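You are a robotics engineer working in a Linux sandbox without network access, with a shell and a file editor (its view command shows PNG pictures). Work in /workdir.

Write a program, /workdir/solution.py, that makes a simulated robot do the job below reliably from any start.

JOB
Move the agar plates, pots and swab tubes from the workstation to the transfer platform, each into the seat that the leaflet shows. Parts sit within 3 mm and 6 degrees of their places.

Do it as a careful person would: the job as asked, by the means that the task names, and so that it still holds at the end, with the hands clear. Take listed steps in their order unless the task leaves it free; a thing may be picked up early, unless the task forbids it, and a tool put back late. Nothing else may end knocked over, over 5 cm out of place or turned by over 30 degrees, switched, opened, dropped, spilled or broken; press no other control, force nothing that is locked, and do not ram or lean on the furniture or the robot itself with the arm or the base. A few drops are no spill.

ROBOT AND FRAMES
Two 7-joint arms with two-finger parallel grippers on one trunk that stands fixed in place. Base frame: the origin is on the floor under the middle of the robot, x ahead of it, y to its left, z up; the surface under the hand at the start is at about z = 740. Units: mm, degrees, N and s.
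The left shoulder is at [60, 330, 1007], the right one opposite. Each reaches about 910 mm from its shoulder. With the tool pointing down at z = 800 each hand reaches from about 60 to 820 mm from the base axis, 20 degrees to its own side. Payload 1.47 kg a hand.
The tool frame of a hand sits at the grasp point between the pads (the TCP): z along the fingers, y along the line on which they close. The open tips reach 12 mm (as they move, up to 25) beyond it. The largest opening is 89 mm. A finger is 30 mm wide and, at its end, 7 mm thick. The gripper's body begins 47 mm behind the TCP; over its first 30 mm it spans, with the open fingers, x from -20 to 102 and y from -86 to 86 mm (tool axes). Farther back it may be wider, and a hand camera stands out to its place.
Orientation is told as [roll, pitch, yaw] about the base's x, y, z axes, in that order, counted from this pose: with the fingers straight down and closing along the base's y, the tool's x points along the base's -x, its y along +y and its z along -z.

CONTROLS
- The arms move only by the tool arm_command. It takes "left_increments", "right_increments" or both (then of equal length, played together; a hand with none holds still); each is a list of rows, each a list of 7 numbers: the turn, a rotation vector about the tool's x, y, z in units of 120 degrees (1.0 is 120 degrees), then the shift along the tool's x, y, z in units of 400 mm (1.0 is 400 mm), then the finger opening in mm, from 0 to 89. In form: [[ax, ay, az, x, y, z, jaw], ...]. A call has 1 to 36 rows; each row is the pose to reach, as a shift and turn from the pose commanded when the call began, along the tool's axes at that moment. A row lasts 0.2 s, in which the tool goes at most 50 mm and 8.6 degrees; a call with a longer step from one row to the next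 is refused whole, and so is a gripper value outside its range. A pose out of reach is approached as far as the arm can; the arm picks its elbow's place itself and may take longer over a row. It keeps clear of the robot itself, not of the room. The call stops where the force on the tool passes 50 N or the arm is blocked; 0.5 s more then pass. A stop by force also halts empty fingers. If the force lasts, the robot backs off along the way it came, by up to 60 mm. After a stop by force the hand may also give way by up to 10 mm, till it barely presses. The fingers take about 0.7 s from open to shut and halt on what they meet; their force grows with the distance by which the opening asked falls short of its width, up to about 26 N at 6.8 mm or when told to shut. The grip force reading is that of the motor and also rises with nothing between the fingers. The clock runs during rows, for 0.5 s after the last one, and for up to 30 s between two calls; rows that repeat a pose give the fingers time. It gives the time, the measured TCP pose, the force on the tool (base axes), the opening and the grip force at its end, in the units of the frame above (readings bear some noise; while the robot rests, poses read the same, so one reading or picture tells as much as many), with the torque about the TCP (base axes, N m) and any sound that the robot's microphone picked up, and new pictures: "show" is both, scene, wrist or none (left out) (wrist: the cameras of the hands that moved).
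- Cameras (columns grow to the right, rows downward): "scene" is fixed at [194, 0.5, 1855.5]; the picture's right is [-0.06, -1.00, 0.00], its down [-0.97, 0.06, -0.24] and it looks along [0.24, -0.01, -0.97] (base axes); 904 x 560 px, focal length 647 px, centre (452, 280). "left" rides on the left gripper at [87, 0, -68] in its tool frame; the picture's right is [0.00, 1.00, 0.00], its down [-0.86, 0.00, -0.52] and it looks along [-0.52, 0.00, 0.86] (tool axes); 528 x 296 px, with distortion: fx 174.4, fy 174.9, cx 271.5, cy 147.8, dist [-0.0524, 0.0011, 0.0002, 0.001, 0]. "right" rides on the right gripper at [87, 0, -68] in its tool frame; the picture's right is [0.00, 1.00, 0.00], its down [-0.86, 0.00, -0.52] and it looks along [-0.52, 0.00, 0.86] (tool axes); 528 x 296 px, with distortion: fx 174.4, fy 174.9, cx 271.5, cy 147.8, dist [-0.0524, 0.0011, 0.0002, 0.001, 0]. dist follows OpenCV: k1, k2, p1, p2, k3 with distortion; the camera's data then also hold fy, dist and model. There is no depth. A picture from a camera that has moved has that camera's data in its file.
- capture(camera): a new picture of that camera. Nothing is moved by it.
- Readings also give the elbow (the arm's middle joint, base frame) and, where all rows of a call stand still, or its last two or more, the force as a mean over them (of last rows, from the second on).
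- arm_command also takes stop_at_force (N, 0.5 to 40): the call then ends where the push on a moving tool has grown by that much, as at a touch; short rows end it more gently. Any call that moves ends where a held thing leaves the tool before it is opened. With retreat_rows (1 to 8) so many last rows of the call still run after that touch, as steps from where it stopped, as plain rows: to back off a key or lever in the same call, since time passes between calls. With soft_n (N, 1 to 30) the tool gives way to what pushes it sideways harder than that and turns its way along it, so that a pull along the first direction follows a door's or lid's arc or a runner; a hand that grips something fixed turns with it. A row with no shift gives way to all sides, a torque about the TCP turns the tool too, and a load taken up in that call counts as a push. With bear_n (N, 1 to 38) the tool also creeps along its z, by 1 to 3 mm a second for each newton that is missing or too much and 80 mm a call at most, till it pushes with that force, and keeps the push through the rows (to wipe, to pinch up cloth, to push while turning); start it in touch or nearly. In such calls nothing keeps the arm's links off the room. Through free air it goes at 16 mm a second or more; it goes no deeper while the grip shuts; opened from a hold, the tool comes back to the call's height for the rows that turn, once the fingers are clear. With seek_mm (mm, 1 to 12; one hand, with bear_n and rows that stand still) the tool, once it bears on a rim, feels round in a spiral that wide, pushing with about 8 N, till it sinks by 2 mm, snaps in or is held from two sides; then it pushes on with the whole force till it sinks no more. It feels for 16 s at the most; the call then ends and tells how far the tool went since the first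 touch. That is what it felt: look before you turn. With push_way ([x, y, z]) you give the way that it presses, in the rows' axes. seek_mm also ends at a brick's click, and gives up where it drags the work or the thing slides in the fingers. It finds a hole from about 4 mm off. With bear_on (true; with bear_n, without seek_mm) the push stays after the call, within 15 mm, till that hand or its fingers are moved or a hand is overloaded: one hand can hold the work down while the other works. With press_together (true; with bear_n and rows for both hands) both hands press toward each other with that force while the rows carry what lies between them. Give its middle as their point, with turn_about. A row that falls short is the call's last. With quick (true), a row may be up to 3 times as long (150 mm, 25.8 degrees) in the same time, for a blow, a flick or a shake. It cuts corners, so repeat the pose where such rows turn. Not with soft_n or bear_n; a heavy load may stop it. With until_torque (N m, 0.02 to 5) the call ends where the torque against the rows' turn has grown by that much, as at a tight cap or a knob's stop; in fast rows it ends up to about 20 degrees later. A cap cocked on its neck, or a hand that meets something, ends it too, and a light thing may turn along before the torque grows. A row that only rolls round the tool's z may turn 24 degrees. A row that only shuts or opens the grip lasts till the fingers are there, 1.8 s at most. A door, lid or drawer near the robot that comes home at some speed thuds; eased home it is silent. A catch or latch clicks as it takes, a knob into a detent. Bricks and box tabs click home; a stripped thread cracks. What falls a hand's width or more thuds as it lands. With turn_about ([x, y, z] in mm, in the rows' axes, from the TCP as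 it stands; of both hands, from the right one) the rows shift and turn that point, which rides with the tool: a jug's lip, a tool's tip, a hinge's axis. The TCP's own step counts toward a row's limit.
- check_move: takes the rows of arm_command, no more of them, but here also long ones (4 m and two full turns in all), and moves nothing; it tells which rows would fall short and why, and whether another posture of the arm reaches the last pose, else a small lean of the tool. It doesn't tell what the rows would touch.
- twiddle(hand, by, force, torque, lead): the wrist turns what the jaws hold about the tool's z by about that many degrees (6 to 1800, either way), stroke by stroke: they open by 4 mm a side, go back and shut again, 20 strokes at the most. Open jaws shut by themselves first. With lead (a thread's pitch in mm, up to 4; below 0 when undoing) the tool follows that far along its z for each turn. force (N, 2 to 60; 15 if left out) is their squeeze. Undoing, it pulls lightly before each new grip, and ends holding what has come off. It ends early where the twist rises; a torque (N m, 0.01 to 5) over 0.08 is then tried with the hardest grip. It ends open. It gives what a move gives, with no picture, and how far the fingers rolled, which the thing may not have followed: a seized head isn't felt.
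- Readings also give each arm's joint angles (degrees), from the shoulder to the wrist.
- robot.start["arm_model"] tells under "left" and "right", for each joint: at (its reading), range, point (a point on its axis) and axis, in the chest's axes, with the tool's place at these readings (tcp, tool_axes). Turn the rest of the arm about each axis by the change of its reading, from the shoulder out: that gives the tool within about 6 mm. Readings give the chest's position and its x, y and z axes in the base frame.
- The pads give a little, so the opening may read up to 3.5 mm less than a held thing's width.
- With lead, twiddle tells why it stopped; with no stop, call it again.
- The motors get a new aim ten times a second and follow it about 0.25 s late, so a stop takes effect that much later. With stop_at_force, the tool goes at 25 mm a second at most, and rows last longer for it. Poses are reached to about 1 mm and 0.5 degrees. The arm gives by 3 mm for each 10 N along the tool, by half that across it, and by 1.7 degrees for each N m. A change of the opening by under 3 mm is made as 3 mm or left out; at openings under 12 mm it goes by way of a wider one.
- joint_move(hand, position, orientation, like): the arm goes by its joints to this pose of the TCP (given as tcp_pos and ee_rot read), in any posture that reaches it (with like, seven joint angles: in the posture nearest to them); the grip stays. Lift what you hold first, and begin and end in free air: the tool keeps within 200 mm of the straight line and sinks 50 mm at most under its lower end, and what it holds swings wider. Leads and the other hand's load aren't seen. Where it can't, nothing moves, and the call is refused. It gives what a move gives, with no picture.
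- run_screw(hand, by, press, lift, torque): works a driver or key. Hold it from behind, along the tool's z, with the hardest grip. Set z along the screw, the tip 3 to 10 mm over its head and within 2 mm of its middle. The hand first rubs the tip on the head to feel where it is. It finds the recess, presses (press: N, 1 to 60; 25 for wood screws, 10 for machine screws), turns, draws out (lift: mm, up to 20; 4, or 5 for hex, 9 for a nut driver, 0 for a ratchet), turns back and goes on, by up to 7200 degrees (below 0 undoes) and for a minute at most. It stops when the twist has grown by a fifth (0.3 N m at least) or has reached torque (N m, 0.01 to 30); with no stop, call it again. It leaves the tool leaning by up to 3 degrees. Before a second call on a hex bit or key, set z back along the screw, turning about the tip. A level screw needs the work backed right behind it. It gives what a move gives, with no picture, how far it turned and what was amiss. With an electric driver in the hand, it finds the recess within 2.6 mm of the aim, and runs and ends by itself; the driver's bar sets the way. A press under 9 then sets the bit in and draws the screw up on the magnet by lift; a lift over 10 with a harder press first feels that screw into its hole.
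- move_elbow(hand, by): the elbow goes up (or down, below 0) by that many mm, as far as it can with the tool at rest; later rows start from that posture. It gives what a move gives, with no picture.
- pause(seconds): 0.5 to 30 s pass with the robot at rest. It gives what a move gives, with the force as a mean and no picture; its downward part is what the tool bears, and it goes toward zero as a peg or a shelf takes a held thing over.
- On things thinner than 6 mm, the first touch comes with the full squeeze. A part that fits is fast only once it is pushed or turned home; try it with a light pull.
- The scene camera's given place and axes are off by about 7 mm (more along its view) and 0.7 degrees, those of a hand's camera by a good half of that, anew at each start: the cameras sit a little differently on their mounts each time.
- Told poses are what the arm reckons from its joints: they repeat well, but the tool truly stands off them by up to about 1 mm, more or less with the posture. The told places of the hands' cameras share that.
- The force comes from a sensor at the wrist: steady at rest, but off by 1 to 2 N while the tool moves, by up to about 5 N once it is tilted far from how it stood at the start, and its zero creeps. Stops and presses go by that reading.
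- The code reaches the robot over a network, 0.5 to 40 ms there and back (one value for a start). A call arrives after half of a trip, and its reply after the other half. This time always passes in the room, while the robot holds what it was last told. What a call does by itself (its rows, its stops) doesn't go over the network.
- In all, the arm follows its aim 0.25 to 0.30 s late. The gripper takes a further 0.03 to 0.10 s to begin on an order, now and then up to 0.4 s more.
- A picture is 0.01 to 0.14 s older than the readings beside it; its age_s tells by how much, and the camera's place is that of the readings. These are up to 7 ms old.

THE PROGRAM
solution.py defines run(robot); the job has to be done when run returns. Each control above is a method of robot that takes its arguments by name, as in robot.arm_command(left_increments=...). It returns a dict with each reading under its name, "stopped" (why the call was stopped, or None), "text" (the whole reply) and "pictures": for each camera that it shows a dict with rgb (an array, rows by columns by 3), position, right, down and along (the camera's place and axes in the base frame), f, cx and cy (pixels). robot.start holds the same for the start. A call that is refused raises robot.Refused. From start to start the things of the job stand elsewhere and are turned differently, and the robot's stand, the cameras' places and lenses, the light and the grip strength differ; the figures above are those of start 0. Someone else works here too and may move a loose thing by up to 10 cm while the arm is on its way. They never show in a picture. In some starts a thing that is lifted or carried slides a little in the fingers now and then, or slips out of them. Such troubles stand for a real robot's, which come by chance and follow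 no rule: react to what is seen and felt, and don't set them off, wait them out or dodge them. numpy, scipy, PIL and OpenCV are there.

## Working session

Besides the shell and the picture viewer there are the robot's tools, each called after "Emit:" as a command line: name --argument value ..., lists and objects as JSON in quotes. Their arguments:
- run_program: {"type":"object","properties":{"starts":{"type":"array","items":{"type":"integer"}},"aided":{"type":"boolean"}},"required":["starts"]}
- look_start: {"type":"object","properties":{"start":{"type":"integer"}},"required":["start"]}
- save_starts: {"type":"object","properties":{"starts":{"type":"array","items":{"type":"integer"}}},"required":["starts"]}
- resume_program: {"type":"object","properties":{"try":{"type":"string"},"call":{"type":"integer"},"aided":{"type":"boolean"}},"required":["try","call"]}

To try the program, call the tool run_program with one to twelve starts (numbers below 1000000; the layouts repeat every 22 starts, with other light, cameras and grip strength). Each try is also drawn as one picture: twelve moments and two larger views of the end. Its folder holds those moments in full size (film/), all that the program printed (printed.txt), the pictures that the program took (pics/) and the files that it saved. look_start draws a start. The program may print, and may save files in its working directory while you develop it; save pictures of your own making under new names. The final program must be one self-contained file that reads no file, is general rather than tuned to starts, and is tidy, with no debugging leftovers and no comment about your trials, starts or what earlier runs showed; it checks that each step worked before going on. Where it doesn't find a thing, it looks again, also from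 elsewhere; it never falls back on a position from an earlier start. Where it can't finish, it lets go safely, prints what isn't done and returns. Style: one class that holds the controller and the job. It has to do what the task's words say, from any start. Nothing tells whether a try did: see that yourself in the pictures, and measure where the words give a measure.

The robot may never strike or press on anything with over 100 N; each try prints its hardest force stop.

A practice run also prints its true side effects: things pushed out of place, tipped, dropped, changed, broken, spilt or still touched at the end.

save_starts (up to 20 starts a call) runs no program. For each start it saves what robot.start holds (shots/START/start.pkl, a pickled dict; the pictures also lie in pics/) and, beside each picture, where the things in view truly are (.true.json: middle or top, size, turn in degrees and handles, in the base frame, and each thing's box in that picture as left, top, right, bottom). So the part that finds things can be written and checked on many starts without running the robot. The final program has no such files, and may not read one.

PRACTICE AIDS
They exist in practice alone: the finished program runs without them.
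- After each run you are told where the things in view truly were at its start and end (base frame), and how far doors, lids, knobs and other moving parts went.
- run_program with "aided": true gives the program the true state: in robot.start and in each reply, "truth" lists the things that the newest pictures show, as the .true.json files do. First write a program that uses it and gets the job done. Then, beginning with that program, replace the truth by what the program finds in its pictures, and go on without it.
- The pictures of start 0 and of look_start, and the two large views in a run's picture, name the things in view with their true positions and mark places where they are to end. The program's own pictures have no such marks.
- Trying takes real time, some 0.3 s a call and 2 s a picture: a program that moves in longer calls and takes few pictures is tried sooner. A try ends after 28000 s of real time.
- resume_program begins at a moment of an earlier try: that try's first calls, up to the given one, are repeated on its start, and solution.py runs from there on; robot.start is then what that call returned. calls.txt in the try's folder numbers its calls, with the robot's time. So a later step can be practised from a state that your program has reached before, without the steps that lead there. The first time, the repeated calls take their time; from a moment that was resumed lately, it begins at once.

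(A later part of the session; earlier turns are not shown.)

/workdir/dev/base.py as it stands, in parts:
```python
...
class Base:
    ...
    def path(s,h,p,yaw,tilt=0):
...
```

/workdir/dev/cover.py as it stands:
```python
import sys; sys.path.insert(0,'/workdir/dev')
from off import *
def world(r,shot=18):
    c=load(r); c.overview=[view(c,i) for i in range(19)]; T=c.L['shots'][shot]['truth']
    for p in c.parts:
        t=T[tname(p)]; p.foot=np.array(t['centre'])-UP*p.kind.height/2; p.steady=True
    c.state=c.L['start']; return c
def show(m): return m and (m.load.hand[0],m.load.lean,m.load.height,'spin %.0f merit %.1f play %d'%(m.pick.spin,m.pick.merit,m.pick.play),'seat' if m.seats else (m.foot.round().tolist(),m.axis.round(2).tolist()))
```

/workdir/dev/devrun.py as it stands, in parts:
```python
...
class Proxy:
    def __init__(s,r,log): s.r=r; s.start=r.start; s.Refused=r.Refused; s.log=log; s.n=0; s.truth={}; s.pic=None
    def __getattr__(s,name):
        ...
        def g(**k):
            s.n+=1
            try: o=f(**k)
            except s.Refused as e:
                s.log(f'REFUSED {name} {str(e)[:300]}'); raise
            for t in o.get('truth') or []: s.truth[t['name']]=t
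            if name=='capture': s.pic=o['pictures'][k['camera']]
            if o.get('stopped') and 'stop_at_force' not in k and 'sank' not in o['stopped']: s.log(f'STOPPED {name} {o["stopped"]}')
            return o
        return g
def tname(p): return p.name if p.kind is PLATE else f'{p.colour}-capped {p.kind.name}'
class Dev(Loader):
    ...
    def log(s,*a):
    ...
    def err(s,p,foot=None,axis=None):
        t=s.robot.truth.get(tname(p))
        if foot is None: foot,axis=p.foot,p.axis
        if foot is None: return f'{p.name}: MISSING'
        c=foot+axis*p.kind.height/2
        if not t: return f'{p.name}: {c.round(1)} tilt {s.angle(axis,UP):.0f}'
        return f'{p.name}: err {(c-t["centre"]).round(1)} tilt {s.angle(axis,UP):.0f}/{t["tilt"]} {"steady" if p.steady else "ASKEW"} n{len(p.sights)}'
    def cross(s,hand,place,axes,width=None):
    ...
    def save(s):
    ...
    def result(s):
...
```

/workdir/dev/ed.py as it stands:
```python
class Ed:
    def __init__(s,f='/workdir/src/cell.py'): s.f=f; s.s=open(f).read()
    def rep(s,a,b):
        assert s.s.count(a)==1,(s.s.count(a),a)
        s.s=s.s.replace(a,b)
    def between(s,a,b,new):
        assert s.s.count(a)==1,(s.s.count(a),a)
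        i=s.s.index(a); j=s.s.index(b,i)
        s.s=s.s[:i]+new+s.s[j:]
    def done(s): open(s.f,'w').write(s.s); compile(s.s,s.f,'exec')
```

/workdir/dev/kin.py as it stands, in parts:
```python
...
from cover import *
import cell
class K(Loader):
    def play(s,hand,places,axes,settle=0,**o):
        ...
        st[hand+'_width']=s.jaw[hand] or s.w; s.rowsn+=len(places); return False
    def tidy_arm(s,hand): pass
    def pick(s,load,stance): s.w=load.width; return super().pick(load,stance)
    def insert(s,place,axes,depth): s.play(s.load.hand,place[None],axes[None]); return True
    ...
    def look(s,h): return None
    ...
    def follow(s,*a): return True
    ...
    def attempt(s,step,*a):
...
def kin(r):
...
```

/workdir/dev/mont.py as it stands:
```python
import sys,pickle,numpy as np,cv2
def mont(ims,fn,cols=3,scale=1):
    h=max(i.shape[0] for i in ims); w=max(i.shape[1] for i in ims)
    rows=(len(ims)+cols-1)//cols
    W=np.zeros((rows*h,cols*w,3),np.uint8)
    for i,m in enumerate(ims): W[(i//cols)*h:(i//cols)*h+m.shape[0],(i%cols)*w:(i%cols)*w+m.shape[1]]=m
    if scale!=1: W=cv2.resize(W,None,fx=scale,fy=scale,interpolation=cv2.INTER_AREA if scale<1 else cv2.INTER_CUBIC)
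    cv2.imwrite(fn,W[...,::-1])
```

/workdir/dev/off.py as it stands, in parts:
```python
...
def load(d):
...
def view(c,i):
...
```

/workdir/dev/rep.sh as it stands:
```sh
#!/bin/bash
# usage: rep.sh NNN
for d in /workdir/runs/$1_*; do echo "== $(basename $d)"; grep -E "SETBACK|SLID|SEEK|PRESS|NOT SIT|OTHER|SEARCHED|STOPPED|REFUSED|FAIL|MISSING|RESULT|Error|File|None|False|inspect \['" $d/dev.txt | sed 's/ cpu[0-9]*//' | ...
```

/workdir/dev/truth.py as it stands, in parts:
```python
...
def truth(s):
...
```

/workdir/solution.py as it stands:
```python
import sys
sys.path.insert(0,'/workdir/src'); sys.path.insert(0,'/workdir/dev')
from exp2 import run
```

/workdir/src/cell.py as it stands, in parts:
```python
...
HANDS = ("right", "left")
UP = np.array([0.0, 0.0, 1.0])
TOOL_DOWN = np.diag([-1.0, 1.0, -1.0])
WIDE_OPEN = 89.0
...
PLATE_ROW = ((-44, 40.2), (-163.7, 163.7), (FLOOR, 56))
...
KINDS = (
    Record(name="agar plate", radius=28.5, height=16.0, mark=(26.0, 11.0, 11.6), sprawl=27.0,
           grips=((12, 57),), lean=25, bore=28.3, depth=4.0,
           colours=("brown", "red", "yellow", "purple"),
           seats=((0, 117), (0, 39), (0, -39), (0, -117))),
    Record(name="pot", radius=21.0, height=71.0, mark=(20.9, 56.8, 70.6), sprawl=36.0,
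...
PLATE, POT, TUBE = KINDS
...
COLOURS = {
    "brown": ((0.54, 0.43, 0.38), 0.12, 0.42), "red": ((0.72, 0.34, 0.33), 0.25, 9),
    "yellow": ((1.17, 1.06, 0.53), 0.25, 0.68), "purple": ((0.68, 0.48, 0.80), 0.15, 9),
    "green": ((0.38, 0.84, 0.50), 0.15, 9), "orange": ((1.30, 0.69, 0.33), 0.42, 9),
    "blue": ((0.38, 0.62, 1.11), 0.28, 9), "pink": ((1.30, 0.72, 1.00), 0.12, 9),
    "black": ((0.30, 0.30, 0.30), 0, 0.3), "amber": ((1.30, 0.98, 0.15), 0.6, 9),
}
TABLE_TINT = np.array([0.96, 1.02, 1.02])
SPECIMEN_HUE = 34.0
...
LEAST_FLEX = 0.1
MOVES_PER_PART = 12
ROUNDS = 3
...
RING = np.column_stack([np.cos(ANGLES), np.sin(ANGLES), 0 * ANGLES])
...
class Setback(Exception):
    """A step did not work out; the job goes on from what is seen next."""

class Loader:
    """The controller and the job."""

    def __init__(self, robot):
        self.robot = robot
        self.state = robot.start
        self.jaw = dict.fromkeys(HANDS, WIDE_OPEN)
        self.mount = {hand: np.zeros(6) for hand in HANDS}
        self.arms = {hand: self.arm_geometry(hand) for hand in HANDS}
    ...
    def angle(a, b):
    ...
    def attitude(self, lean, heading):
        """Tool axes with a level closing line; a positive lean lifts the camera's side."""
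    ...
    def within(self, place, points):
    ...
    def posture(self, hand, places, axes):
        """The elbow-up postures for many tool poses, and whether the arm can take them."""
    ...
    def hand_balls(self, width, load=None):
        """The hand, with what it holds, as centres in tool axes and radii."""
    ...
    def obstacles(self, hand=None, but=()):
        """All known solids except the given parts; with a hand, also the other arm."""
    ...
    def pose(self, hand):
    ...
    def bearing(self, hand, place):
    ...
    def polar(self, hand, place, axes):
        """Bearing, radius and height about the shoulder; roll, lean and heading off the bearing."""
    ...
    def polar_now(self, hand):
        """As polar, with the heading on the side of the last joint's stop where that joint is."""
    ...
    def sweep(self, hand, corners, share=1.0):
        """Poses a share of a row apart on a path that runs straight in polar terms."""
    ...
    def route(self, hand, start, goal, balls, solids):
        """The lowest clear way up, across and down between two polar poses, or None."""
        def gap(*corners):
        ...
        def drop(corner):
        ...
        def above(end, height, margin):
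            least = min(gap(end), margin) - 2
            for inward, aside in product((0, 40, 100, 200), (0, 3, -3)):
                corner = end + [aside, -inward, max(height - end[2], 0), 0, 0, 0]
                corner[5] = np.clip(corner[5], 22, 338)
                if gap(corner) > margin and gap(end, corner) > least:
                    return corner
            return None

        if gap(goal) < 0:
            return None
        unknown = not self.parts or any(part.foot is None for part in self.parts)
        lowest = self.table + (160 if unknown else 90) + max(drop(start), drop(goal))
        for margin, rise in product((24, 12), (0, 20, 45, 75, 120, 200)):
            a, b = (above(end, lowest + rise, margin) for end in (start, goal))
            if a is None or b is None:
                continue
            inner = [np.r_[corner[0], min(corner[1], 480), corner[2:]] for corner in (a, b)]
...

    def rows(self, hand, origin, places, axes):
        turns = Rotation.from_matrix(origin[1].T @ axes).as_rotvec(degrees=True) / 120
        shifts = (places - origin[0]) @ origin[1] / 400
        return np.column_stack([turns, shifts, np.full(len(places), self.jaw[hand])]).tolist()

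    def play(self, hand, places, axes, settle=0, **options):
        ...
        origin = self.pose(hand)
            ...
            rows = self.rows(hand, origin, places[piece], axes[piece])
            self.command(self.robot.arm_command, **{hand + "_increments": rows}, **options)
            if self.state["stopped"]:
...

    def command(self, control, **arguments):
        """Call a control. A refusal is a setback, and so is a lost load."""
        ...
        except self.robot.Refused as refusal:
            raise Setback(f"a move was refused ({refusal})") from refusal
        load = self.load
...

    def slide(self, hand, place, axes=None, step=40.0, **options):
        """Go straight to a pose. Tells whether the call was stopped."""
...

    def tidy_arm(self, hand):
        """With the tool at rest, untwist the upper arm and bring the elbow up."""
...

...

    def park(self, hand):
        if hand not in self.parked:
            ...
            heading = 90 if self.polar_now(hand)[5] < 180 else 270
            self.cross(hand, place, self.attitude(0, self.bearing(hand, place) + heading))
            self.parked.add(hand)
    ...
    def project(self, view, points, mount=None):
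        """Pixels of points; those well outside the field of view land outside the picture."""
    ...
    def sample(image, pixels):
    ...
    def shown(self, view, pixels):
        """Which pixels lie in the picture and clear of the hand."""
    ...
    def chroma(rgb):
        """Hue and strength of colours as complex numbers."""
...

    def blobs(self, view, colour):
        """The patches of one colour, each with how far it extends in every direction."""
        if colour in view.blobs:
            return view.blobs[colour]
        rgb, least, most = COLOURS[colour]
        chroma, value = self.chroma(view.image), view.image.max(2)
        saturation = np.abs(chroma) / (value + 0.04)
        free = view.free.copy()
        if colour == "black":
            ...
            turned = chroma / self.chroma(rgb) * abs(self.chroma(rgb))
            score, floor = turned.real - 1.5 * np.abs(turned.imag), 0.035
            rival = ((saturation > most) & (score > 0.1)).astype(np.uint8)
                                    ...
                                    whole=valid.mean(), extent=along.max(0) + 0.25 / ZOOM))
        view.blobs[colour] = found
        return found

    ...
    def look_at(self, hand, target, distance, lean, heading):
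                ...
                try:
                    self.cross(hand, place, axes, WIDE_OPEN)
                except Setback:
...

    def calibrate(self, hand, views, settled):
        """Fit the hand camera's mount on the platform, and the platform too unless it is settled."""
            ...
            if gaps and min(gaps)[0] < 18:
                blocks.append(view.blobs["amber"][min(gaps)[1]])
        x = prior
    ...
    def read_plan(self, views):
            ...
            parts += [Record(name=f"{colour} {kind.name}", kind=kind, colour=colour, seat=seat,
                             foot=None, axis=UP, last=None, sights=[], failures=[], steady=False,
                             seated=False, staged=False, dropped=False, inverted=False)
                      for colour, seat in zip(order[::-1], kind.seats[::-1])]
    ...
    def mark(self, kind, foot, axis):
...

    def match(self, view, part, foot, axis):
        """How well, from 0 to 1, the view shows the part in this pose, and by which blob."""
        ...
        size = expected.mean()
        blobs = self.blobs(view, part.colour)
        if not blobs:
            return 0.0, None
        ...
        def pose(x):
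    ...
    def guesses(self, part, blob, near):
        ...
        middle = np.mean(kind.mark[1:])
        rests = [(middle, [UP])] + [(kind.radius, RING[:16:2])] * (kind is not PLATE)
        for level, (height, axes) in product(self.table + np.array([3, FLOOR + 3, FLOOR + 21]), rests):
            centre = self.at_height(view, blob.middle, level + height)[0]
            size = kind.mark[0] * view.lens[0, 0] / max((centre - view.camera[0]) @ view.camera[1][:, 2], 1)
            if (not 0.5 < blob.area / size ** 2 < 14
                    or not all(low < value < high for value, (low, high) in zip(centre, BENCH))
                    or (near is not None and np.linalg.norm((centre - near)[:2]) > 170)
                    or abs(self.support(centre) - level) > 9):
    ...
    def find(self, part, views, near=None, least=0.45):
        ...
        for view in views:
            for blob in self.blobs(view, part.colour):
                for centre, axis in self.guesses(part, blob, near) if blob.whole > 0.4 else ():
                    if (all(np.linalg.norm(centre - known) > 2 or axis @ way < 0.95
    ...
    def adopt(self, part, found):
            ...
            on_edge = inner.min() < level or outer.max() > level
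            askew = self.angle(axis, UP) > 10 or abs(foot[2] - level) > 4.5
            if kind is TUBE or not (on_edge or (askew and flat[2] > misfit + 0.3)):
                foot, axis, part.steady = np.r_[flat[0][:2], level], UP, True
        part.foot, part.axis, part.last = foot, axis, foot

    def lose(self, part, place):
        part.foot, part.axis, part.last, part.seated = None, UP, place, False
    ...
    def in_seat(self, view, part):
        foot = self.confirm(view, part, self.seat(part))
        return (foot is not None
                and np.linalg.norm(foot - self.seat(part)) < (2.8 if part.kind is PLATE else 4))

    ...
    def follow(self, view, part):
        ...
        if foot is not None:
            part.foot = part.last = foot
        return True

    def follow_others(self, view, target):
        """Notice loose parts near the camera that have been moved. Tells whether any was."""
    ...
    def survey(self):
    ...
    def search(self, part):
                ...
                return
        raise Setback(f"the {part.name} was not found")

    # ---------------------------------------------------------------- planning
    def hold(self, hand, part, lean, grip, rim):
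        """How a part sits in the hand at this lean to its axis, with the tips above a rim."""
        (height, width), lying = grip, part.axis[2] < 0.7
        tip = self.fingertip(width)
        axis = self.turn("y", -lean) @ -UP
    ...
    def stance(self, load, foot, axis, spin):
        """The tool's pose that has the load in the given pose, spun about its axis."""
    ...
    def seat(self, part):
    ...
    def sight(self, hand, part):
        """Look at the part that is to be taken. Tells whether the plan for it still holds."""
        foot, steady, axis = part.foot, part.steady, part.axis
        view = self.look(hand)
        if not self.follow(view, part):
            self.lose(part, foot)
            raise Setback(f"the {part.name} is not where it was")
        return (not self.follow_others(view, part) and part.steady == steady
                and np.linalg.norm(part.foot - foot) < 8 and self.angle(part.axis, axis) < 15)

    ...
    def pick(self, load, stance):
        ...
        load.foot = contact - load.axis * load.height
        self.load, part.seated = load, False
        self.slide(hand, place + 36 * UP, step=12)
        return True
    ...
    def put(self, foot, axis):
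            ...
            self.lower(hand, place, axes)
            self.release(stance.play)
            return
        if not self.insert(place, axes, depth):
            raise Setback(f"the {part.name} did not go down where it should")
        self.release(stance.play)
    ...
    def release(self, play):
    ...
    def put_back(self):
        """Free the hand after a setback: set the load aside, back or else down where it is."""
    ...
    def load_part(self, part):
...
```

```bash
cd /workdir && cat > /tmp/g.py <<'E'
import sys,glob; sys.path.insert(0,'/workdir/dev')
from off import *
from mont import mont
c=load('runs/015_start0'); ims=[]
def stats(name,xy,idx):
    out=[]
    for i in idx:
        v=view(c,i); foot=np.r_[xy,740.]
        if np.linalg.norm(foot-v.place)>400: continue
        px=c.project(v,np.vstack([foot+UP*14+RING*q for q in (5,10,15)]))
        if not c.shown(v,px).all(): continue
        col=c.sample(v.image,px); ch=c.chroma(col); sat=np.abs(ch)/(col.max(1)+0.04)
        out.append((np.percentile(sat,85),np.degrees(np.angle(ch.mean())),*np.median(col,0)))
        if len(out)<4:
            m=np.clip(px.mean(0).astype(int),50,[478,246]); im=cv2.resize(c.L['shots'][i]['pic']['rgb'][m[1]-50:m[1]+50,m[0]-50:m[0]+50],None,fx=2,fy=2); ims.append(im)
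    out=np.array(out); print(name,len(out),'sat',np.percentile(out[:,0],[0,50,100]).round(2),'hue',np.percentile(out[:,1],[0,50,100]).round(),'rgb',np.median(out[:,2:],0).round(2))
stats('purple inv',(358,-80),range(21,28))
stats('yellow inv',(406,-275),range(128,146))
stats('red inv',(345,-219),range(153,250))
stats('brown ?',(401,-271),range(339,358))
stats('brown up',(366,58),range(0,300))
stats('red up',(636,176),range(0,130))
stats('yellow up',(576,70),range(0,120))
stats('purple up',(626,305),range(0,20))
mont(ims,'v/m.png',6)
E
python /tmp/g.py
```

```text
purple inv 7 sat [0.12 0.14 0.17] hue [-75. -73. -73.] rgb [0.77 0.66 0.8 ]
yellow inv 1 sat [0.52 0.52 0.52] hue [50. 50. 50.] rgb [1.23 1.11 0.56]
red inv 7 sat [0.18 0.23 0.24] hue [2. 3. 3.] rgb [0.81 0.63 0.61]
brown ? 2 sat [0.17 0.22 0.26] hue [21. 22. 24.] rgb [0.54 0.47 0.42]
brown up 88 sat [0.03 0.23 0.29] hue [-152.   19.   22.] rgb [0.56 0.48 0.44]
red up 8 sat [0.46 0.53 0.54] hue [-2.  2.  2.] rgb [0.76 0.35 0.34]
yellow up 22 sat [0.41 0.47 0.52] hue [49. 50. 50.] rgb [1.17 1.06 0.54]
purple up 3 sat [0.32 0.33 0.35] hue [-72. -71. -71.] rgb [0.68 0.45 0.74]
```

View /workdir/v/m.png

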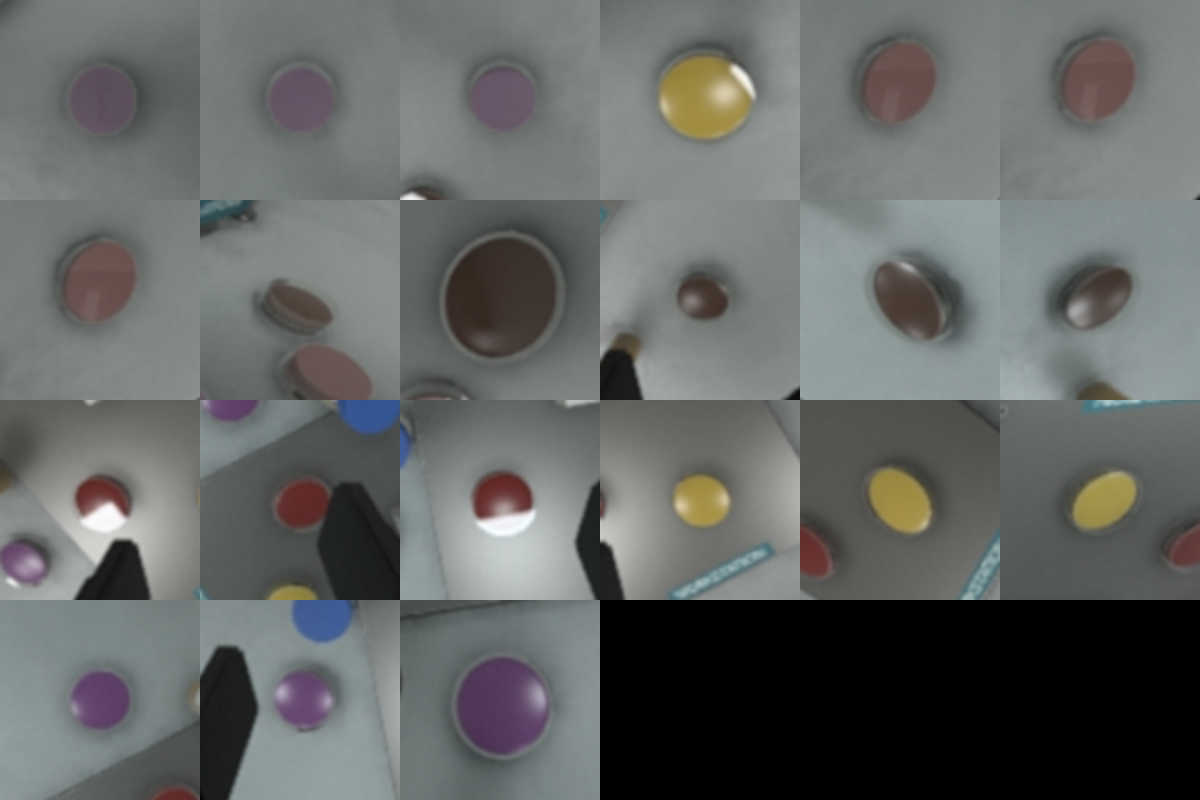

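```bash
cd /workdir && cat > /tmp/e.py <<'E'
import sys; sys.path.insert(0,'/workdir/dev')
from ed import Ed
e=Ed()
e.between("    def tidy_arm(self","    def park(self",'''    def raise_elbow(self, hand):
        place, axes = self.pose(hand)
        sag = (self.posture(hand, place[None], axes[None]).elbow_height[0]
               - self.state[hand + "_elbow"][2])
        if sag > 15:
            try:
                self.command(self.robot.move_elbow, hand=hand, by=float(sag))
            except Refusal:
                return

    def tangled(self, hand):
        joints = self.state[hand + "_joint angles"]
        return abs(joints[2]) > 65 or abs(joints[4]) > 115

    def untangle(self, hand, heading):
        """Untwist the arm in a pose with the upper arm plumb, where that hardly moves the tool."""
        start, side = self.polar_now(hand), 1 if hand == "left" else -1
        plumb = np.array([start[0], 465, self.table + 230, 0, 0, np.clip(heading, 40, 320)])
        (place,), (axes,) = self.sweep(hand, [plumb, plumb])
        if abs(self.state[hand + "_joint angles"][4]) > 115:
            self.slide(hand, self.pose(hand)[0] + 150 * UP)
        else:
            self.cross(hand, place, axes)
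        orientation = Rotation.from_matrix(axes @ TOOL_DOWN).as_euler("xyz", degrees=True)
        joints = np.array([-side * plumb[0], 0, 0, 118, 0, 62, side * (plumb[5] - 180)])
        self.command(self.robot.joint_move, hand=hand, position=place.tolist(),
                     orientation=orientation.tolist(), like=joints.tolist())

    def travel(self, hand, place, axes, width=None):
        """Go to a pose in free air, with the other arm out of the way."""
        self.park(HANDS[hand == "right"])
        self.reach(hand, place, axes, width)

    def reach(self, hand, place, axes, width=None):
        """Go to a pose in free air and arrive with the arm untwisted."""
        if not self.tangled(hand):
            self.cross(hand, place, axes, width)
        if self.tangled(hand):
            self.untangle(hand, self.polar(hand, place, axes)[5])
            self.cross(hand, place, axes, width)
        self.raise_elbow(hand)

    def cross(self, hand, place, axes, width=None):
        """Go up, across and down to a pose."""
        start, goal = self.polar_now(hand), self.polar(hand, place, axes)
        widest = max(self.state[hand + "_width"], width or 0)
        corners = self.route(hand, start, goal, self.hand_balls(widest, self.load),
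                             self.obstacles(hand))
        if corners is None:
            raise Setback(f"the {hand} hand finds no clear way")
        if corners[1][2] > start[2] + 1 and (width or self.load):
            if self.play(hand, *self.sweep(hand, corners[:2])):
                raise Setback(f"the {hand} hand was held up")
            corners[:2] = [self.polar_now(hand)]
        if width:
            self.jaw[hand] = min(width, WIDE_OPEN)
        stopped = self.play(hand, *self.sweep(hand, corners), settle=1)
        if stopped or np.linalg.norm(self.pose(hand)[0] - place) > 8:
            raise Setback(f"the {hand} hand did not get where it should")

''')
e.rep("            self.cross(hand, place, self.attitude(0, self.bearing(hand, place) + heading))","            self.reach(hand, place, self.attitude(0, self.bearing(hand, place) + heading))")
e.rep("                    self.cross(hand, place, axes, WIDE_OPEN)","                    self.reach(hand, place, axes, WIDE_OPEN)")
e.rep('''            raise Setback(f"a move was refused ({refusal})") from refusal''','''            raise Refusal(f"a move was refused ({refusal})") from refusal''')
e.rep('''class Loader:''','''class Refusal(Setback):
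    """The robot refused a move."""


class Loader:''')
# pale undersides
e.rep('''TABLE_TINT = ''','''# A plate's frosted underside is less saturated than this.
PALE = {"brown": 0.15, "red": 0.35, "yellow": 0.39, "purple": 0.23}
TABLE_TINT = ''')
e.rep('''    def blobs(self, view, colour):
        """The patches of one colour, each with how far it extends in every direction."""
        if colour in view.blobs:
            return view.blobs[colour]
        rgb, least, most = COLOURS[colour]
        chroma, value = self.chroma(view.image), view.image.max(2)
        saturation = np.abs(chroma) / (value + 0.04)
''','''    def saturation(self, rgb):
        return np.abs(self.chroma(rgb)) / (rgb.max(-1) + 0.04)

    def blobs(self, view, colour, faint=False):
        """The patches of one colour, each with how far it extends in every direction."""
        if (colour, faint) in view.blobs:
            return view.blobs[colour, faint]
        rgb, least, most = COLOURS[colour]
        least *= 0.4 if faint else 1
        chroma, value = self.chroma(view.image), view.image.max(2)
        saturation = self.saturation(view.image)
''')
e.rep("1.5 * np.abs(turned.imag), 0.035","1.5 * np.abs(turned.imag), 0.025 if faint else 0.035")
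e.rep("        view.blobs[colour] = found\n","        view.blobs[colour, faint] = found\n")
e.rep('''blocks.append(view.blobs["amber"][min(gaps)[1]])''','''blocks.append(self.blobs(view, "amber")[min(gaps)[1]])''')
e.rep('''    def match(self, view, part, foot, axis):''','''    def patches(self, view, part):
        return self.blobs(view, part.colour, part.kind is PLATE and part.dropped)

    def pale(self, view, part, foot):
        """Whether a plate that has been dropped looks as its underside does."""
        if part.kind is not PLATE or not part.dropped:
            return False
        disc = np.vstack([foot + 12 * UP + RING * radius for radius in (6, 12, 18)])
        colours = self.sample(view.image, self.project(view, disc))
        return np.percentile(self.saturation(colours), 80) < PALE[part.colour]

    def match(self, view, part, foot, axis):''')
e.rep("        blobs = self.blobs(view, part.colour)\n        if not blobs:","        blobs = self.patches(view, part)\n        if not blobs:")
e.rep("            for blob in self.blobs(view, part.colour):\n","            for blob in self.patches(view, part):\n")
e.rep('''        rests = [(middle, [UP])] + [(kind.radius, RING[:16:2])] * (kind is not PLATE)
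''','''        rests = [(middle, [UP])]
        if kind is not PLATE or part.dropped:
            rests.append((kind.radius, RING[:16:2]))
''')
e.rep('''                    or (near is not None and''','''                    or any(np.linalg.norm((centre - spot)[:2]) < 35 for spot in part.absent)
                    or (near is not None and''')
e.rep('''        part.foot, part.axis, part.last = foot, axis, foot
''','''        part.foot, part.axis, part.last = foot, axis, foot
        part.inverted = axis[2] > 0.7 and all(self.pale(blob.view, part, foot) for blob in blobs)
''')
e.rep('''        return (foot is not None
                and np.linalg.norm(foot - self.seat(part))''','''        return (foot is not None and not self.pale(view, part, foot)
                and np.linalg.norm(foot - self.seat(part))''')
e.rep('''            part.foot = part.last = foot
        return True
''','''            part.foot = part.last = foot
            part.inverted &= self.pale(view, part, foot)
        return True
''')
e.rep('''foot=None, axis=UP, last=None, sights=[], failures=[], steady=False,
                             seated=False, staged=False, dropped=False, inverted=False)''','''foot=None, axis=UP, last=None, sights=[], failures=[], absent=[],
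                             steady=False, seated=False, staged=False, dropped=False, inverted=False)''')
e.rep('''        foot, steady, axis = part.foot, part.steady, part.axis
        view = self.look(hand)
        if not self.follow(view, part):
            self.lose(part, foot)
''','''        foot, axis, rest = part.foot, part.axis, (part.steady, part.inverted)
        view = self.look(hand)
        if not self.follow(view, part):
            self.lose(part, foot)
            part.absent.append(foot + axis * np.mean(part.kind.mark[1:]))
''')
e.rep("and part.steady == steady\n","and (part.steady, part.inverted) == rest\n")
e.rep('''        raise Setback(f"the {part.name} was not found")
''','''        part.absent = []
        raise Setback(f"the {part.name} was not found")
''')
e.rep("        self.load, part.seated = load, False\n","        self.load, part.seated, part.absent = load, False, []\n")
e.rep("        (height, width), lying = grip, part.axis[2] < 0.7\n","        (height, width), lying = grip, part.axis[2] < 0.7 and part.kind is not PLATE\n")
e.rep('''            self.release(stance.play)
            return
''','''            self.release(stance.play)
            part.dropped = True
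            return
''')
e.done()
e=Ed('/workdir/dev/off.py'); e.rep("failures=[],","failures=[],absent=[],"); e.done()
e=Ed('/workdir/dev/kin.py'); e.rep("tidy_arm","raise_elbow"); e.done()
e=Ed('/workdir/dev/devrun.py')
e.rep("    def calibrate(s","""    def untangle(s,hand,heading):
        q=np.round(s.state[hand+'_joint angles']); super().untangle(hand,heading); s.log('UNTANGLE',hand,q,np.round(s.state[hand+'_joint angles']))
    def calibrate(s""")
e.rep("""{"steady" if p.steady else "ASKEW"} n""","""{"steady" if p.steady else "ASKEW"}{" INV" if p.inverted else ""} n""")
e.rep("            for t in o.get('truth') or []: s.truth[t['name']]=t\n","            for t in o.get('truth') or []: s.truth[t['name']]=t\n            if name=='capture':\n                s.caps+=1\n                if s.truth and not o.get('truth'): s.log('no truth',s.caps,list(o.keys())[-4:])\n")
e.rep("s.pic=None","s.pic=None; s.caps=0")
e.done()
E
python /tmp/e.py; ls runs/015_start0/pics | wc -l;  ls runs/015_start0/pics | tail -4; ls runs/015_start0/pics/*.true.json 2>/dev/null| wc -l
cat > dev/exp2.py <<'E'
from devrun import *
class X(Dev):
    def run(s):
        s.survey()
        for p in (s.parts[1],s.parts[3],s.parts[2]):
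            cell.FLIP,cell.FLIP_HEIGHT=130,66
            p.inverted=True; p.dropped=False
            pale=s.pale; s.pale=lambda *a: True
            for _ in range(4):
                s.attempt(s.advance,p)
                if s.load: s.put_back()
                if p.foot is None: break
            s.pale=pale; cell.FLIP,cell.FLIP_HEIGHT=112,47
            s.load_part(p)
def run(robot):
    d=X(robot)
    try: d.run(); d.result()
    except Exception: d.log(traceback.format_exc())
    d.save()
E
sed -i 's/^MOVES_PER_PART = 12/MOVES_PER_PART = 8/' src/cell.py; python dev/kin.py runs/012_start1
```

```text
814
996_right.json
996_right.png
998_right.json
998_right.png
0
012_start1 pur:r0 yel:l15s yel:r0 red:r0s red:r0 bro:r25 blu:r0 ora:l0s ora:r0 gre:r0 gre:r15 bla:r25 pin:r15 rows 979 cpu 4
```

Emit:
run_program --starts '[0]' --aided true

```text
start 0: the program ran to its end; ended at 398 s after 213 calls; force stops 0; side effects: none; picture: runs/016_start0/film.png
truly, at the start (base frame, mm): brown agar plate middle [366.0, 58.0, 748.0], turned 52.0 degrees; red agar plate middle [636.0, 176.0, 754.0], turned -70.0 degrees; yellow agar plate middle [576.0, 70.0, 754.0], turned 123.0 degrees; purple agar plate middle [626.0, 305.0, 748.0], turned -77.0 degrees; green-capped pot middle [440.0, 297.0, 775.0], turned 116.0 degrees; orange-capped pot middle [394.0, 168.0, 775.0], turned 165.0 degrees; blue-capped pot middle [711.0, 260.0, 775.0], turned 170.0 degrees; pink-capped swab tube middle [729.0, 5.0, 788.0], turned -90.0 degrees; black-capped swab tube middle [729.0, 95.0, 788.0], turned -90.0 degrees; green-capped swab tube middle [729.0, 50.0, 788.0], turned -90.0 degrees
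truly, at the end (base frame, mm): brown agar plate middle [557.0, -117.0, 800.0], turned 37.0 degrees; red agar plate middle [557.0, -195.0, 800.0], turned -104.0 degrees; yellow agar plate middle [557.0, -273.0, 800.0], turned -78.0 degrees; purple agar plate middle [626.0, 305.0, 748.0], turned -77.0 degrees; green-capped pot middle [440.0, 297.0, 775.0], turned 116.0 degrees; orange-capped pot middle [394.0, 168.0, 775.0], turned 165.0 degrees; blue-capped pot middle [711.0, 260.0, 775.0], turned 170.0 degrees; pink-capped swab tube middle [729.0, 5.0, 788.0], turned -90.0 degrees; black-capped swab tube middle [729.0, 95.0, 788.0], turned -90.0 degrees; green-capped swab tube middle [729.0, 50.0, 788.0], turned -90.0 degrees; leaflet middle [807.0, -273.0, 873.0], turned -87.0 degrees
Setback: the brown agar plate slipped out of the fingers.
Setback: the brown agar plate slipped out of the fingers.
Setback: the brown agar plate slipped out of the fingers.
Setback: the red agar plate slipped out of the fingers.
```

```bash
cd /workdir && sed 's/ cpu[0-9]*//' runs/016_start0/dev.txt | tail -n +15 | grep -v "insert" | cut -c1-150 | head -70
```

```text
[45 84s] PLAN yellow agar plate [576.  69. 746.] ('right', 0, 'spin 140 merit 11.0 play 18', array([380., -90., 740.]))
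[48 106s]   sight 19 yellow agar plate: err [-0.1 -1.1  0.2] tilt 0/0 steady INV n4
[50 109s]   sight 20 yellow agar plate: err [-0.  -1.   0.2] tilt 0/0 steady INV n4
[56 118s]    over rel(tool) [-1.2  0.1 -0.2] tilt 1 
[60 123s] PLAN yellow agar plate [380. -90. 740.] ('right', 0, 'spin 140 merit 11.0 play 18', array([380., -90., 740.]))
[63 128s]   sight 22 yellow agar plate: err [-0.3 -1.1  0.2] tilt 0/0 steady INV n0
[65 131s]   sight 23 yellow agar plate: err [-0.6 -0.7  0.2] tilt 0/0 steady INV n0
[71 139s]    over rel(tool) [-0.5  0.3 -0.4] tilt 0 
[75 144s] PLAN yellow agar plate [380. -90. 740.] ('right', 0, 'spin 100 merit 11.0 play 18', array([380., -90., 740.]))
[78 147s]   sight 25 yellow agar plate: err [-0.3 -0.7  0.2] tilt 0/0 steady INV n0
[80 150s]   sight 26 yellow agar plate: err [-0.3 -0.6  0.2] tilt 0/0 steady INV n0
[86 158s]    over rel(tool) [-0.8 -0.3 -0. ] tilt 1 
[90 163s] PLAN yellow agar plate [380. -90. 740.] ('right', 0, 'spin 100 merit 11.0 play 18', array([380., -90., 740.]))
[93 166s]   sight 28 yellow agar plate: err [ 0.2 -0.6  0.2] tilt 0/0 steady INV n0
[95 169s]   sight 29 yellow agar plate: err [ 0.3 -0.6  0.2] tilt 0/0 steady INV n0
[101 177s]    over rel(tool) [-0.8  0.3  0.6] tilt 1 
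[105 182s] PLAN yellow agar plate [379. -90. 740.] ('right', 62, 'spin 120 merit 9.1 play 18', array([380., -90., 787.]))
[108 186s]   sight 31 yellow agar plate: err [-1.2  0.3  0.2] tilt 0/0 steady n0
[108 186s] PLAN yellow agar plate [379. -90. 740.] ('right', 0, 'spin 210 merit 11.0 play 18', 'seat')
[111 191s]   sight 32 yellow agar plate: err [-0.1 -1.3  0.2] tilt 0/0 steady n0
[113 194s]   sight 33 yellow agar plate: err [-0.1 -0.6  0.2] tilt 0/0 steady n0
[119 205s]    over rel(tool) [ 0.4 -0.3  0.3] tilt 0 
[123 210s] PLAN brown agar plate [366.  58. 740.] ('right', 0, 'spin 120 merit 11.0 play 18', array([380., -90., 740.]))
[125 215s]   sight 35 brown agar plate: err [-0.2 -1.1  0.2] tilt 0/0 steady INV n4
[127 218s]   sight 36 brown agar plate: err [-0.3 -0.6  0.2] tilt 0/0 steady INV n4
[131 224s] STOPPED arm_command stopped in row 1 (right hand): the held thing left the tool; the commanded pose is now the measured one
[131 224s] CROSS FAIL right [ 37. 400. 790.   0.   0.  63.] [ 52. 493. 808.  -0.  -0.  68.] [ 60.  18.  -9. 123.   4.  39. 108.] the brown agar plate 
[131 224s] SETBACK the brown agar plate slipped out of the fingers
[138 239s]   SEARCHED 38 brown agar plate: err [-0.4  0.2 -4.4] tilt 8/0 ASKEW n2 [363.0, 64.0, 748.0]
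[138 239s] PLAN brown agar plate [363.  65. 736.] ('left', 15, 'spin 41 merit 10.4 play 18', array([380., -90., 740.]))
[140 247s]   sight 39 brown agar plate: err [-0.3  0.4  0.2] tilt 0/0 steady n3
[140 247s] PLAN brown agar plate [363.  64. 740.] ('right', 0, 'spin 120 merit 11.0 play 18', 'seat')
[143 256s]   sight 40 brown agar plate: err [ 0.3 -0.5  0.2] tilt 0/0 steady n3
[145 259s]   sight 41 brown agar plate: err [-0.1  0.4  0.2] tilt 0/0 steady n3
[150 265s] STOPPED arm_command stopped in row 3 (right hand): the held thing left the tool; the commanded pose is now the measured one
[150 266s] CROSS FAIL right [ 23. 540. 849.   0.   0.  87.] [ 43. 511. 860.  -0.  -0.  74.] [ 26.  16.  18. 117.  -6.  48. 110.] the brown agar plate 
[150 266s] SETBACK the brown agar plate slipped out of the fingers
[153 274s]   SEARCHED 42 brown agar plate: err [ 0.2 -0.5  0.2] tilt 0/0 steady n1 [365.0, 65.0, 748.0]
[153 274s] PLAN brown agar plate [365.  65. 740.] ('right', 0, 'spin 120 merit 11.0 play 18', 'seat')
[157 286s]   sight 43 brown agar plate: err [-0.  -0.8  0.2] tilt 0/0 steady n1
[159 289s]   sight 44 brown agar plate: err [-0.3 -0.3  0.2] tilt 0/0 steady n1
[163 295s] STOPPED arm_command stopped in row 2 (right hand): the held thing left the tool; the commanded pose is now the measured one
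[163 296s] CROSS FAIL right [ 23. 540. 848.   0.   0.  77.] [ 52. 499. 858.   0.   0.  67.] [ 29.  15.  24. 119.  -8.  48. 118.] the brown agar plate 
[163 296s] SETBACK the brown agar plate slipped out of the fingers
[168 310s]   SEARCHED 46 brown agar plate: err [-0.6 -0.5 -5.7] tilt 6/0 ASKEW n2 [365.0, 63.0, 748.0]
[168 310s] PLAN brown agar plate [365.  63. 734.] ('left', 15, 'spin 57 merit 9.2 play 18', array([380., -90., 740.]))
[170 318s]   sight 47 brown agar plate: err [-1.1  0.2  0.2] tilt 0/0 steady n3
[170 318s] PLAN brown agar plate [364.  63. 740.] ('right', 0, 'spin 120 merit 11.0 play 18', 'seat')
[173 327s]   sight 48 brown agar plate: err [-0.3 -0.8  0.2] tilt 0/0 steady n3
[175 330s]   sight 49 brown agar plate: err [-0.5 -0.3  0.2] tilt 0/0 steady n3
[181 339s]    over rel(tool) [ 0.3 -0.1  0.6] tilt 0 
[185 344s] PLAN red agar plate [636. 176. 746.] ('left', 0, 'spin 50 merit 11.0 play 18', array([380., -90., 740.]))
[188 354s]   sight 51 red agar plate: err [-0.6  0.3  0.2] tilt 0/0 steady INV n4
[190 357s]   sight 52 red agar plate: err [-0.9  0.2  0.2] tilt 0/0 steady INV n4
[195 363s] STOPPED arm_command stopped in row 11 (left hand): the held thing left the tool; the commanded pose is now the measured one
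[195 366s] CROSS FAIL left [-53. 528. 790.   0.   0.  73.] [-53. 528. 832.   0.   0.  73.] [ 30.  23.  25. 113. -13.  47. -99.] the red agar plate sli
[195 366s] SETBACK the red agar plate slipped out of the fingers
[198 376s]   SEARCHED 53 red agar plate: err [ 0.1 -0.4  0.2] tilt 0/0 steady n1 [402.0, -74.0, 748.0]
[198 376s] PLAN red agar plate [402. -74. 740.] ('right', 0, 'spin 100 merit 11.0 play 18', 'seat')
[200 381s]   sight 54 red agar plate: err [ 0.  -0.2  0.2] tilt 0/0 steady n1
[202 385s]   sight 55 red agar plate: err [0.1 0.5 0.2] tilt 0/0 steady n1
[208 393s]    over rel(tool) [ 0.4 -0.4  0.7] tilt 1 
[213 398s] RESULT pur[69, 657, -52]t0! yel[0, 1, 0]t0 red[0, 1, 0]t0 bro[0, 1, 0]t0 blu[67, 495, -53]t0! ora[-250, 340, -53]t0! gre[-204, 406, -53]t0!
```

```bash
cd /workdir && cat > /tmp/e.py <<'E'
import sys; sys.path.insert(0,'/workdir/dev')
from ed import Ed
e=Ed()
e.between('''        if gap(goal) < 0:''',"    def rows(self",'''        def ways(a, b):
            """The corners to try. A load for the back of the platform comes in from the front."""
            radii = (430, 480, np.inf) if roundabout else (np.inf, 480)
            for upright, radius in product((False, True), radii):
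                inner = np.array([a, b])
                inner[:, 1] = np.minimum(inner[:, 1], radius)
                if upright:
                    inner[:, 2:5] = inner[:, 2:5] * [1, 0, 0] + [20, 0, 0]
                yield [a, b] if np.array_equal(inner, [a, b]) else [a, *inner, b]

        if gap(goal) < 0:
            return None
        ends = self.sweep(hand, [start, start])[0][0], self.sweep(hand, [goal, goal])[0][0]
        roundabout = self.load and all(
            self.within(self.platform, end)[0] > PLATE_ROW[0][1] for end in ends)
        unknown = not self.parts or any(part.foot is None for part in self.parts)
        lowest = self.table + max(drop(start), drop(goal)) + (
            160 if unknown else 35 if self.load else 90)
        for margin, rise in product((24, 12), (0, 20, 40, 65, 95, 140, 220)):
            a, b = (above(end, lowest + rise, margin) for end in (start, goal))
            for corners in ways(a, b) if a is not None and b is not None else ():
                if gap(*corners) > margin:
                    return [start, *corners, goal]
        return None

''')
e.rep("askew = self.angle(axis, UP) > 10 or abs(foot[2] - level) > 4.5","askew = self.angle(axis, UP) > 10 or foot[2] > level + 4\n            foot[2] = max(foot[2], min(level, outer.min()))")
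e.rep("MOVES_PER_PART = 8","MOVES_PER_PART = 12")
e.done()
e=Ed('/workdir/dev/kin.py')
e.rep("    def raise_elbow","""    def route(s,hand,a,b,*x):
        r=super().route(hand,a,b,*x)
        if s.load and r and V: s.out.append(str([(int(q[1]),int(q[2]-s.table)) for q in r[1:-1]])+'\\n')
        return r
    def raise_elbow""")
e.rep("import cell\n","import cell,os; V=os.environ.get('V')\n")
e.done()
E
python /tmp/e.py; V=1 python dev/kin.py runs/012_start1 runs/012_start6
```

```text
012_start1 pur:r0 [(700, 103), (700, 123), (397, 128), (397, 108)]
 yel:l15s [(734, 131), (480, 131), (480, 131), (529, 131)]
 yel:r0 [(400, 64), (400, 108)]
 red:r0s [(568, 128), (400, 128)]
 red:r0 [(400, 64), (414, 108)]
 bro:r25 [(793, 132), (540, 132)]
 blu:r0 [(605, 118), (480, 118), (391, 166), (391, 166)]
 ora:l0s [(695, 112), (480, 112), (480, 111), (528, 111)]
 ora:r0 [(400, 112), (404, 166)]
 gre:r0 [(671, 206), (671, 226), (624, 226), (624, 206)]
 gre:r15 [(765, 164), (430, 184), (430, 212), (542, 192)]
 bla:r25 [(746, 130), (430, 130), (430, 192), (538, 192)]
 pin:r15 [(744, 189), (430, 189), (430, 192), (541, 192)]
 rows 998 cpu 6
012_start6 pur:r25 [(814, 107), (480, 127), (443, 132), (443, 112)]
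 yel:r0 [(702, 83), (480, 103), (416, 128), (416, 108)]
 red:r0 [(489, 64), (489, 84), (400, 128), (400, 108)]
 bro:r0 [(695, 128), (480, 128), (480, 128), (496, 128)]
 blu:r0 [(618, 118), (430, 138), (392, 186), (392, 166)]
 ora:r35 [(805, 204), (430, 204), (430, 204), (588, 204)]
 gre:r45 [(867, 202), (587, 202)]
 gre:r0 [(652, 131), (430, 151), (430, 213), (590, 193)]
 bla:r15 [(662, 130), (430, 150), (430, 212), (573, 192)]
 pin:r0 [(682, 164), (430, 164), (430, 193), (564, 193)]
 rows 785 cpu 6
```

```bash
cd /workdir && cat > /tmp/e.py <<'E'
import sys; sys.path.insert(0,'/workdir/dev')
from ed import Ed
e=Ed()
e.between('''        def above(end, height, margin):''',"    def rows(self",'''        def above(end, height, margin):
            least = min(gap(end), margin) - 2
            for inward, aside, extra in product((0, 40, 100, 200), (0, 3, -3), (0, 20)):
                corner = end + [aside, -inward, max(height - end[2], 0) + extra, 0, 0, 0]
                corner[5] = np.clip(corner[5], 22, 338)
                if gap(corner) > margin and gap(end, corner) > least:
                    return corner
            return None

        if gap(goal) < 0:
            return None
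        unknown = not self.parts or any(part.foot is None for part in self.parts)
        lowest = self.table + max(drop(start), drop(goal)) + (
            160 if unknown else 35 if self.load else 90)
        # Between places at the back, a load goes round by the front, where the table is open.
        ends = self.sweep(hand, [start, start, goal])[0][[0, -1]]
        at_back = self.load and self.within(self.platform, ends)[:, 0].min() > PLATE_ROW[0][1]
        for margin, plumb, rise in product((24, 12), (False, True), (0, 20, 45, 75, 120, 200)):
            a, b = (above(end, lowest + rise, margin) for end in (start, goal))
            if a is None or b is None:
                continue
            for radius in (430, 480, np.inf) if at_back else (np.inf, 480):
                inner = np.array([a, b])
                inner[:, 1] = np.minimum(inner[:, 1], radius)
                inner[:, 3:5] *= not plumb
                corners = [a, b] if np.array_equal(inner, [a, b]) else [a, *inner, b]
                if gap(*corners) > margin:
                    return [start, *corners, goal]
        return None

''')
e.done()
E
python /tmp/e.py; V=1 python dev/kin.py runs/012_start1 runs/012_start6 | tr '\n' ' '
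cat > dev/exp3.py <<'E'
from devrun import *
import json,os
CFG=json.load(open('/workdir/dev/cfg.json'))
class X(Dev):
    rng=np.random.default_rng(); armed=None
    def cross(s,hand,place,axes,width=None):
        l=s.load; s.armed=None
        if l and l.hand==hand and not getattr(l.part,'forced',0) and s.rng.random()<CFG['p'][KINDS.index(l.part.kind)]: s.armed=l
        try: super().cross(hand,place,axes,width)
        finally: s.armed=None
    def play(s,hand,places,axes,settle=0,**o):
        l=s.armed
        if l and len(places)>5:
            k=int(s.rng.integers(2,min(len(places),35))); l.part.forced=1
            rows=s.rows(hand,s.pose(hand),places[:k+1],axes[:k+1])
            for r in rows[-3:]: r[6]=l.width+7
            s.state=s.robot.arm_command(**{hand+'_increments':rows}); s.jaw[hand]=l.width+7
            s.load=None; l.part.dropped=True; s.lose(l.part,s.pose(hand)[0]); s.armed=None
            s.log('FORCED DROP',l.part.name,k,len(places),places[k].round())
            raise Setback('dropped')
        return super().play(hand,places,axes,settle,**o)
    def load_part(s,p):
        if p.colour in CFG.get('invert',[]) and p.kind is PLATE and not p.dropped:
            for _ in range(4):
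                p.inverted=True; s.pale=lambda *a: True
                for _ in range(3):
                    s.attempt(s.advance,p)
                    if s.load: s.put_back()
                    if p.foot is None: break
                del s.pale; s.attempt(s.search,p)
                if s.robot.truth[tname(p)]['tilt']>90: break
        super().load_part(p)
    def attempt(s,step,*a):
        try: step(*a)
        except Setback as e:
            if step!=s.advance: s.log('SETBACK2',e)
def run(robot):
    d=X(robot)
    try: d.run(); d.result()
    except Exception: d.log(traceback.format_exc())
    d.save()
E
echo '{"p":[0,0,0],"invert":["yellow","brown"]}' > dev/cfg.json; sed -i 's/exp2/exp3/' solution.py; sed -i 's/SETBACK|SLID/FORCED|UNTANG|no truth|INV|SETBACK|SLID/' dev/rep.sh
```

```text
012_start1 pur:r0 [(700, 138), (497, 138)]  yel:l15s [(734, 141), (480, 141), (480, 141), (529, 141)]  yel:r0 [(400, 83), (400, 83), (480, 128), (500, 128)]  red:r0s [(568, 138), (400, 138)]  red:r0 [(400, 83), (514, 128)]  bro:r25 [(793, 87), (540, 132)]  blu:r0 [(605, 156), (591, 186)]  ora:l0s [(695, 112), (480, 112), (480, 111), (528, 111)]  ora:r0 [(400, 112), (400, 112), (480, 186), (604, 186)]  gre:r0 [(671, 231), (430, 231), (430, 231), (624, 231)]  gre:r15 [(725, 199), (430, 199), (430, 199), (582, 199)]  bla:r25 [(786, 163), (430, 163), (430, 212), (578, 212)]  pin:r15 [(744, 199), (430, 199), (430, 199), (581, 199)]  rows 994 cpu 6 012_start6 pur:r25 [(814, 112), (480, 112), (480, 132), (543, 132)]  yel:r0 [(702, 108), (480, 108), (480, 128), (516, 128)]  red:r0 [(489, 83), (500, 128)]  bro:r0 [(695, 138), (496, 138)]  blu:r0 [(618, 156), (430, 156), (430, 186), (592, 186)]  ora:r35 [(805, 229), (430, 229), (430, 229), (588, 229)]  gre:r45 [(827, 227), (587, 227)]  gre:r0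 [(692, 151), (430, 151), (430, 213), (630, 213)]  bla:r15 [(702, 150), (430, 150), (430, 212), (613, 212)]  pin:r0 [(682, 164), (430, 164), (430, 213), (604, 213)]  rows 766 cpu 6 
```

Emit:
run_program --starts '[1,2]' --aided true

```text
start 1: the program ran to its end; ended at 2955 s after 1555 calls; force stops 0; side effects: none; picture: runs/017_start1/film.png
truly, at the start (base frame, mm): brown agar plate middle [620.0, 232.0, 754.0], turned 111.0 degrees; red agar plate middle [548.0, -39.0, 753.0], turned -133.0 degrees; yellow agar plate middle [782.0, 203.0, 752.0], turned -84.0 degrees; purple agar plate middle [612.0, 101.0, 754.0], turned 167.0 degrees; green-capped pot middle [716.0, -187.0, 775.0], turned -29.0 degrees; orange-capped pot middle [755.0, 312.0, 775.0], turned 71.0 degrees; blue-capped pot middle [524.0, 59.0, 781.0], turned -104.0 degrees; pink-capped swab tube middle [729.0, 5.0, 788.0], turned -90.0 degrees; black-capped swab tube middle [729.0, 95.0, 788.0], turned -90.0 degrees; green-capped swab tube middle [729.0, 50.0, 788.0], turned -90.0 degrees
truly, at the end (base frame, mm): brown agar plate middle [557.0, -118.0, 800.0], turned -23.0 degrees; red agar plate middle [557.0, -195.0, 800.0], turned 32.0 degrees; yellow agar plate middle [557.0, -273.0, 800.0], turned 171.0 degrees; purple agar plate middle [557.0, -353.0, 800.0], turned 80.0 degrees; green-capped pot middle [644.0, -108.0, 827.0], turned -66.0 degrees; orange-capped pot middle [644.0, -171.0, 827.0], turned 132.0 degrees; blue-capped pot middle [644.0, -235.0, 827.0], turned -133.0 degrees; pink-capped swab tube middle [645.0, -290.0, 834.0], turned -120.0 degrees; black-capped swab tube middle [644.0, -330.0, 834.0], turned -120.0 degrees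; green-capped swab tube middle [644.0, -370.0, 834.0], turned -123.0 degrees
Done: all parts are in their seats.

start 2: the program ran to its end; ended at 699 s after 367 calls; force stops 0; side effects: none; picture: runs/017_start2/film.png
truly, at the start (base frame, mm): brown agar plate middle [565.0, 96.0, 754.0], turned -26.0 degrees; red agar plate middle [821.0, 243.0, 748.0], turned -118.0 degrees; yellow agar plate middle [566.0, 254.0, 754.0], turned 31.0 degrees; purple agar plate middle [687.0, 274.0, 754.0], turned -95.0 degrees; green-capped pot middle [440.0, 281.0, 759.0], turned 96.0 degrees; orange-capped pot middle [412.0, 89.0, 775.0], turned -18.0 degrees; blue-capped pot middle [564.0, 395.0, 775.0], turned -145.0 degrees; pink-capped swab tube middle [729.0, 105.0, 788.0], turned -90.0 degrees; black-capped swab tube middle [729.0, 195.0, 788.0], turned -90.0 degrees; green-capped swab tube middle [729.0, 150.0, 788.0], turned -90.0 degrees
truly, at the end (base frame, mm): brown agar plate middle [557.0, -18.0, 800.0], turned -120.0 degrees; red agar plate middle [558.0, -96.0, 800.0], turned 160.0 degrees; yellow agar plate middle [557.0, -173.0, 800.0], turned -163.0 degrees; purple agar plate middle [556.0, -251.0, 800.0], turned 76.0 degrees; green-capped pot middle [645.0, -8.0, 827.0], turned 44.0 degrees; orange-capped pot middle [644.0, -71.0, 827.0], turned -38.0 degrees; blue-capped pot middle [644.0, -134.0, 827.0], turned 124.0 degrees; pink-capped swab tube middle [645.0, -190.0, 834.0], turned -110.0 degrees; black-capped swab tube middle [645.0, -229.0, 834.0], turned 130.0 degrees; green-capped swab tube middle [645.0, -270.0, 834.0], turned 140.0 degrees
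Done: all parts are in their seats.
```

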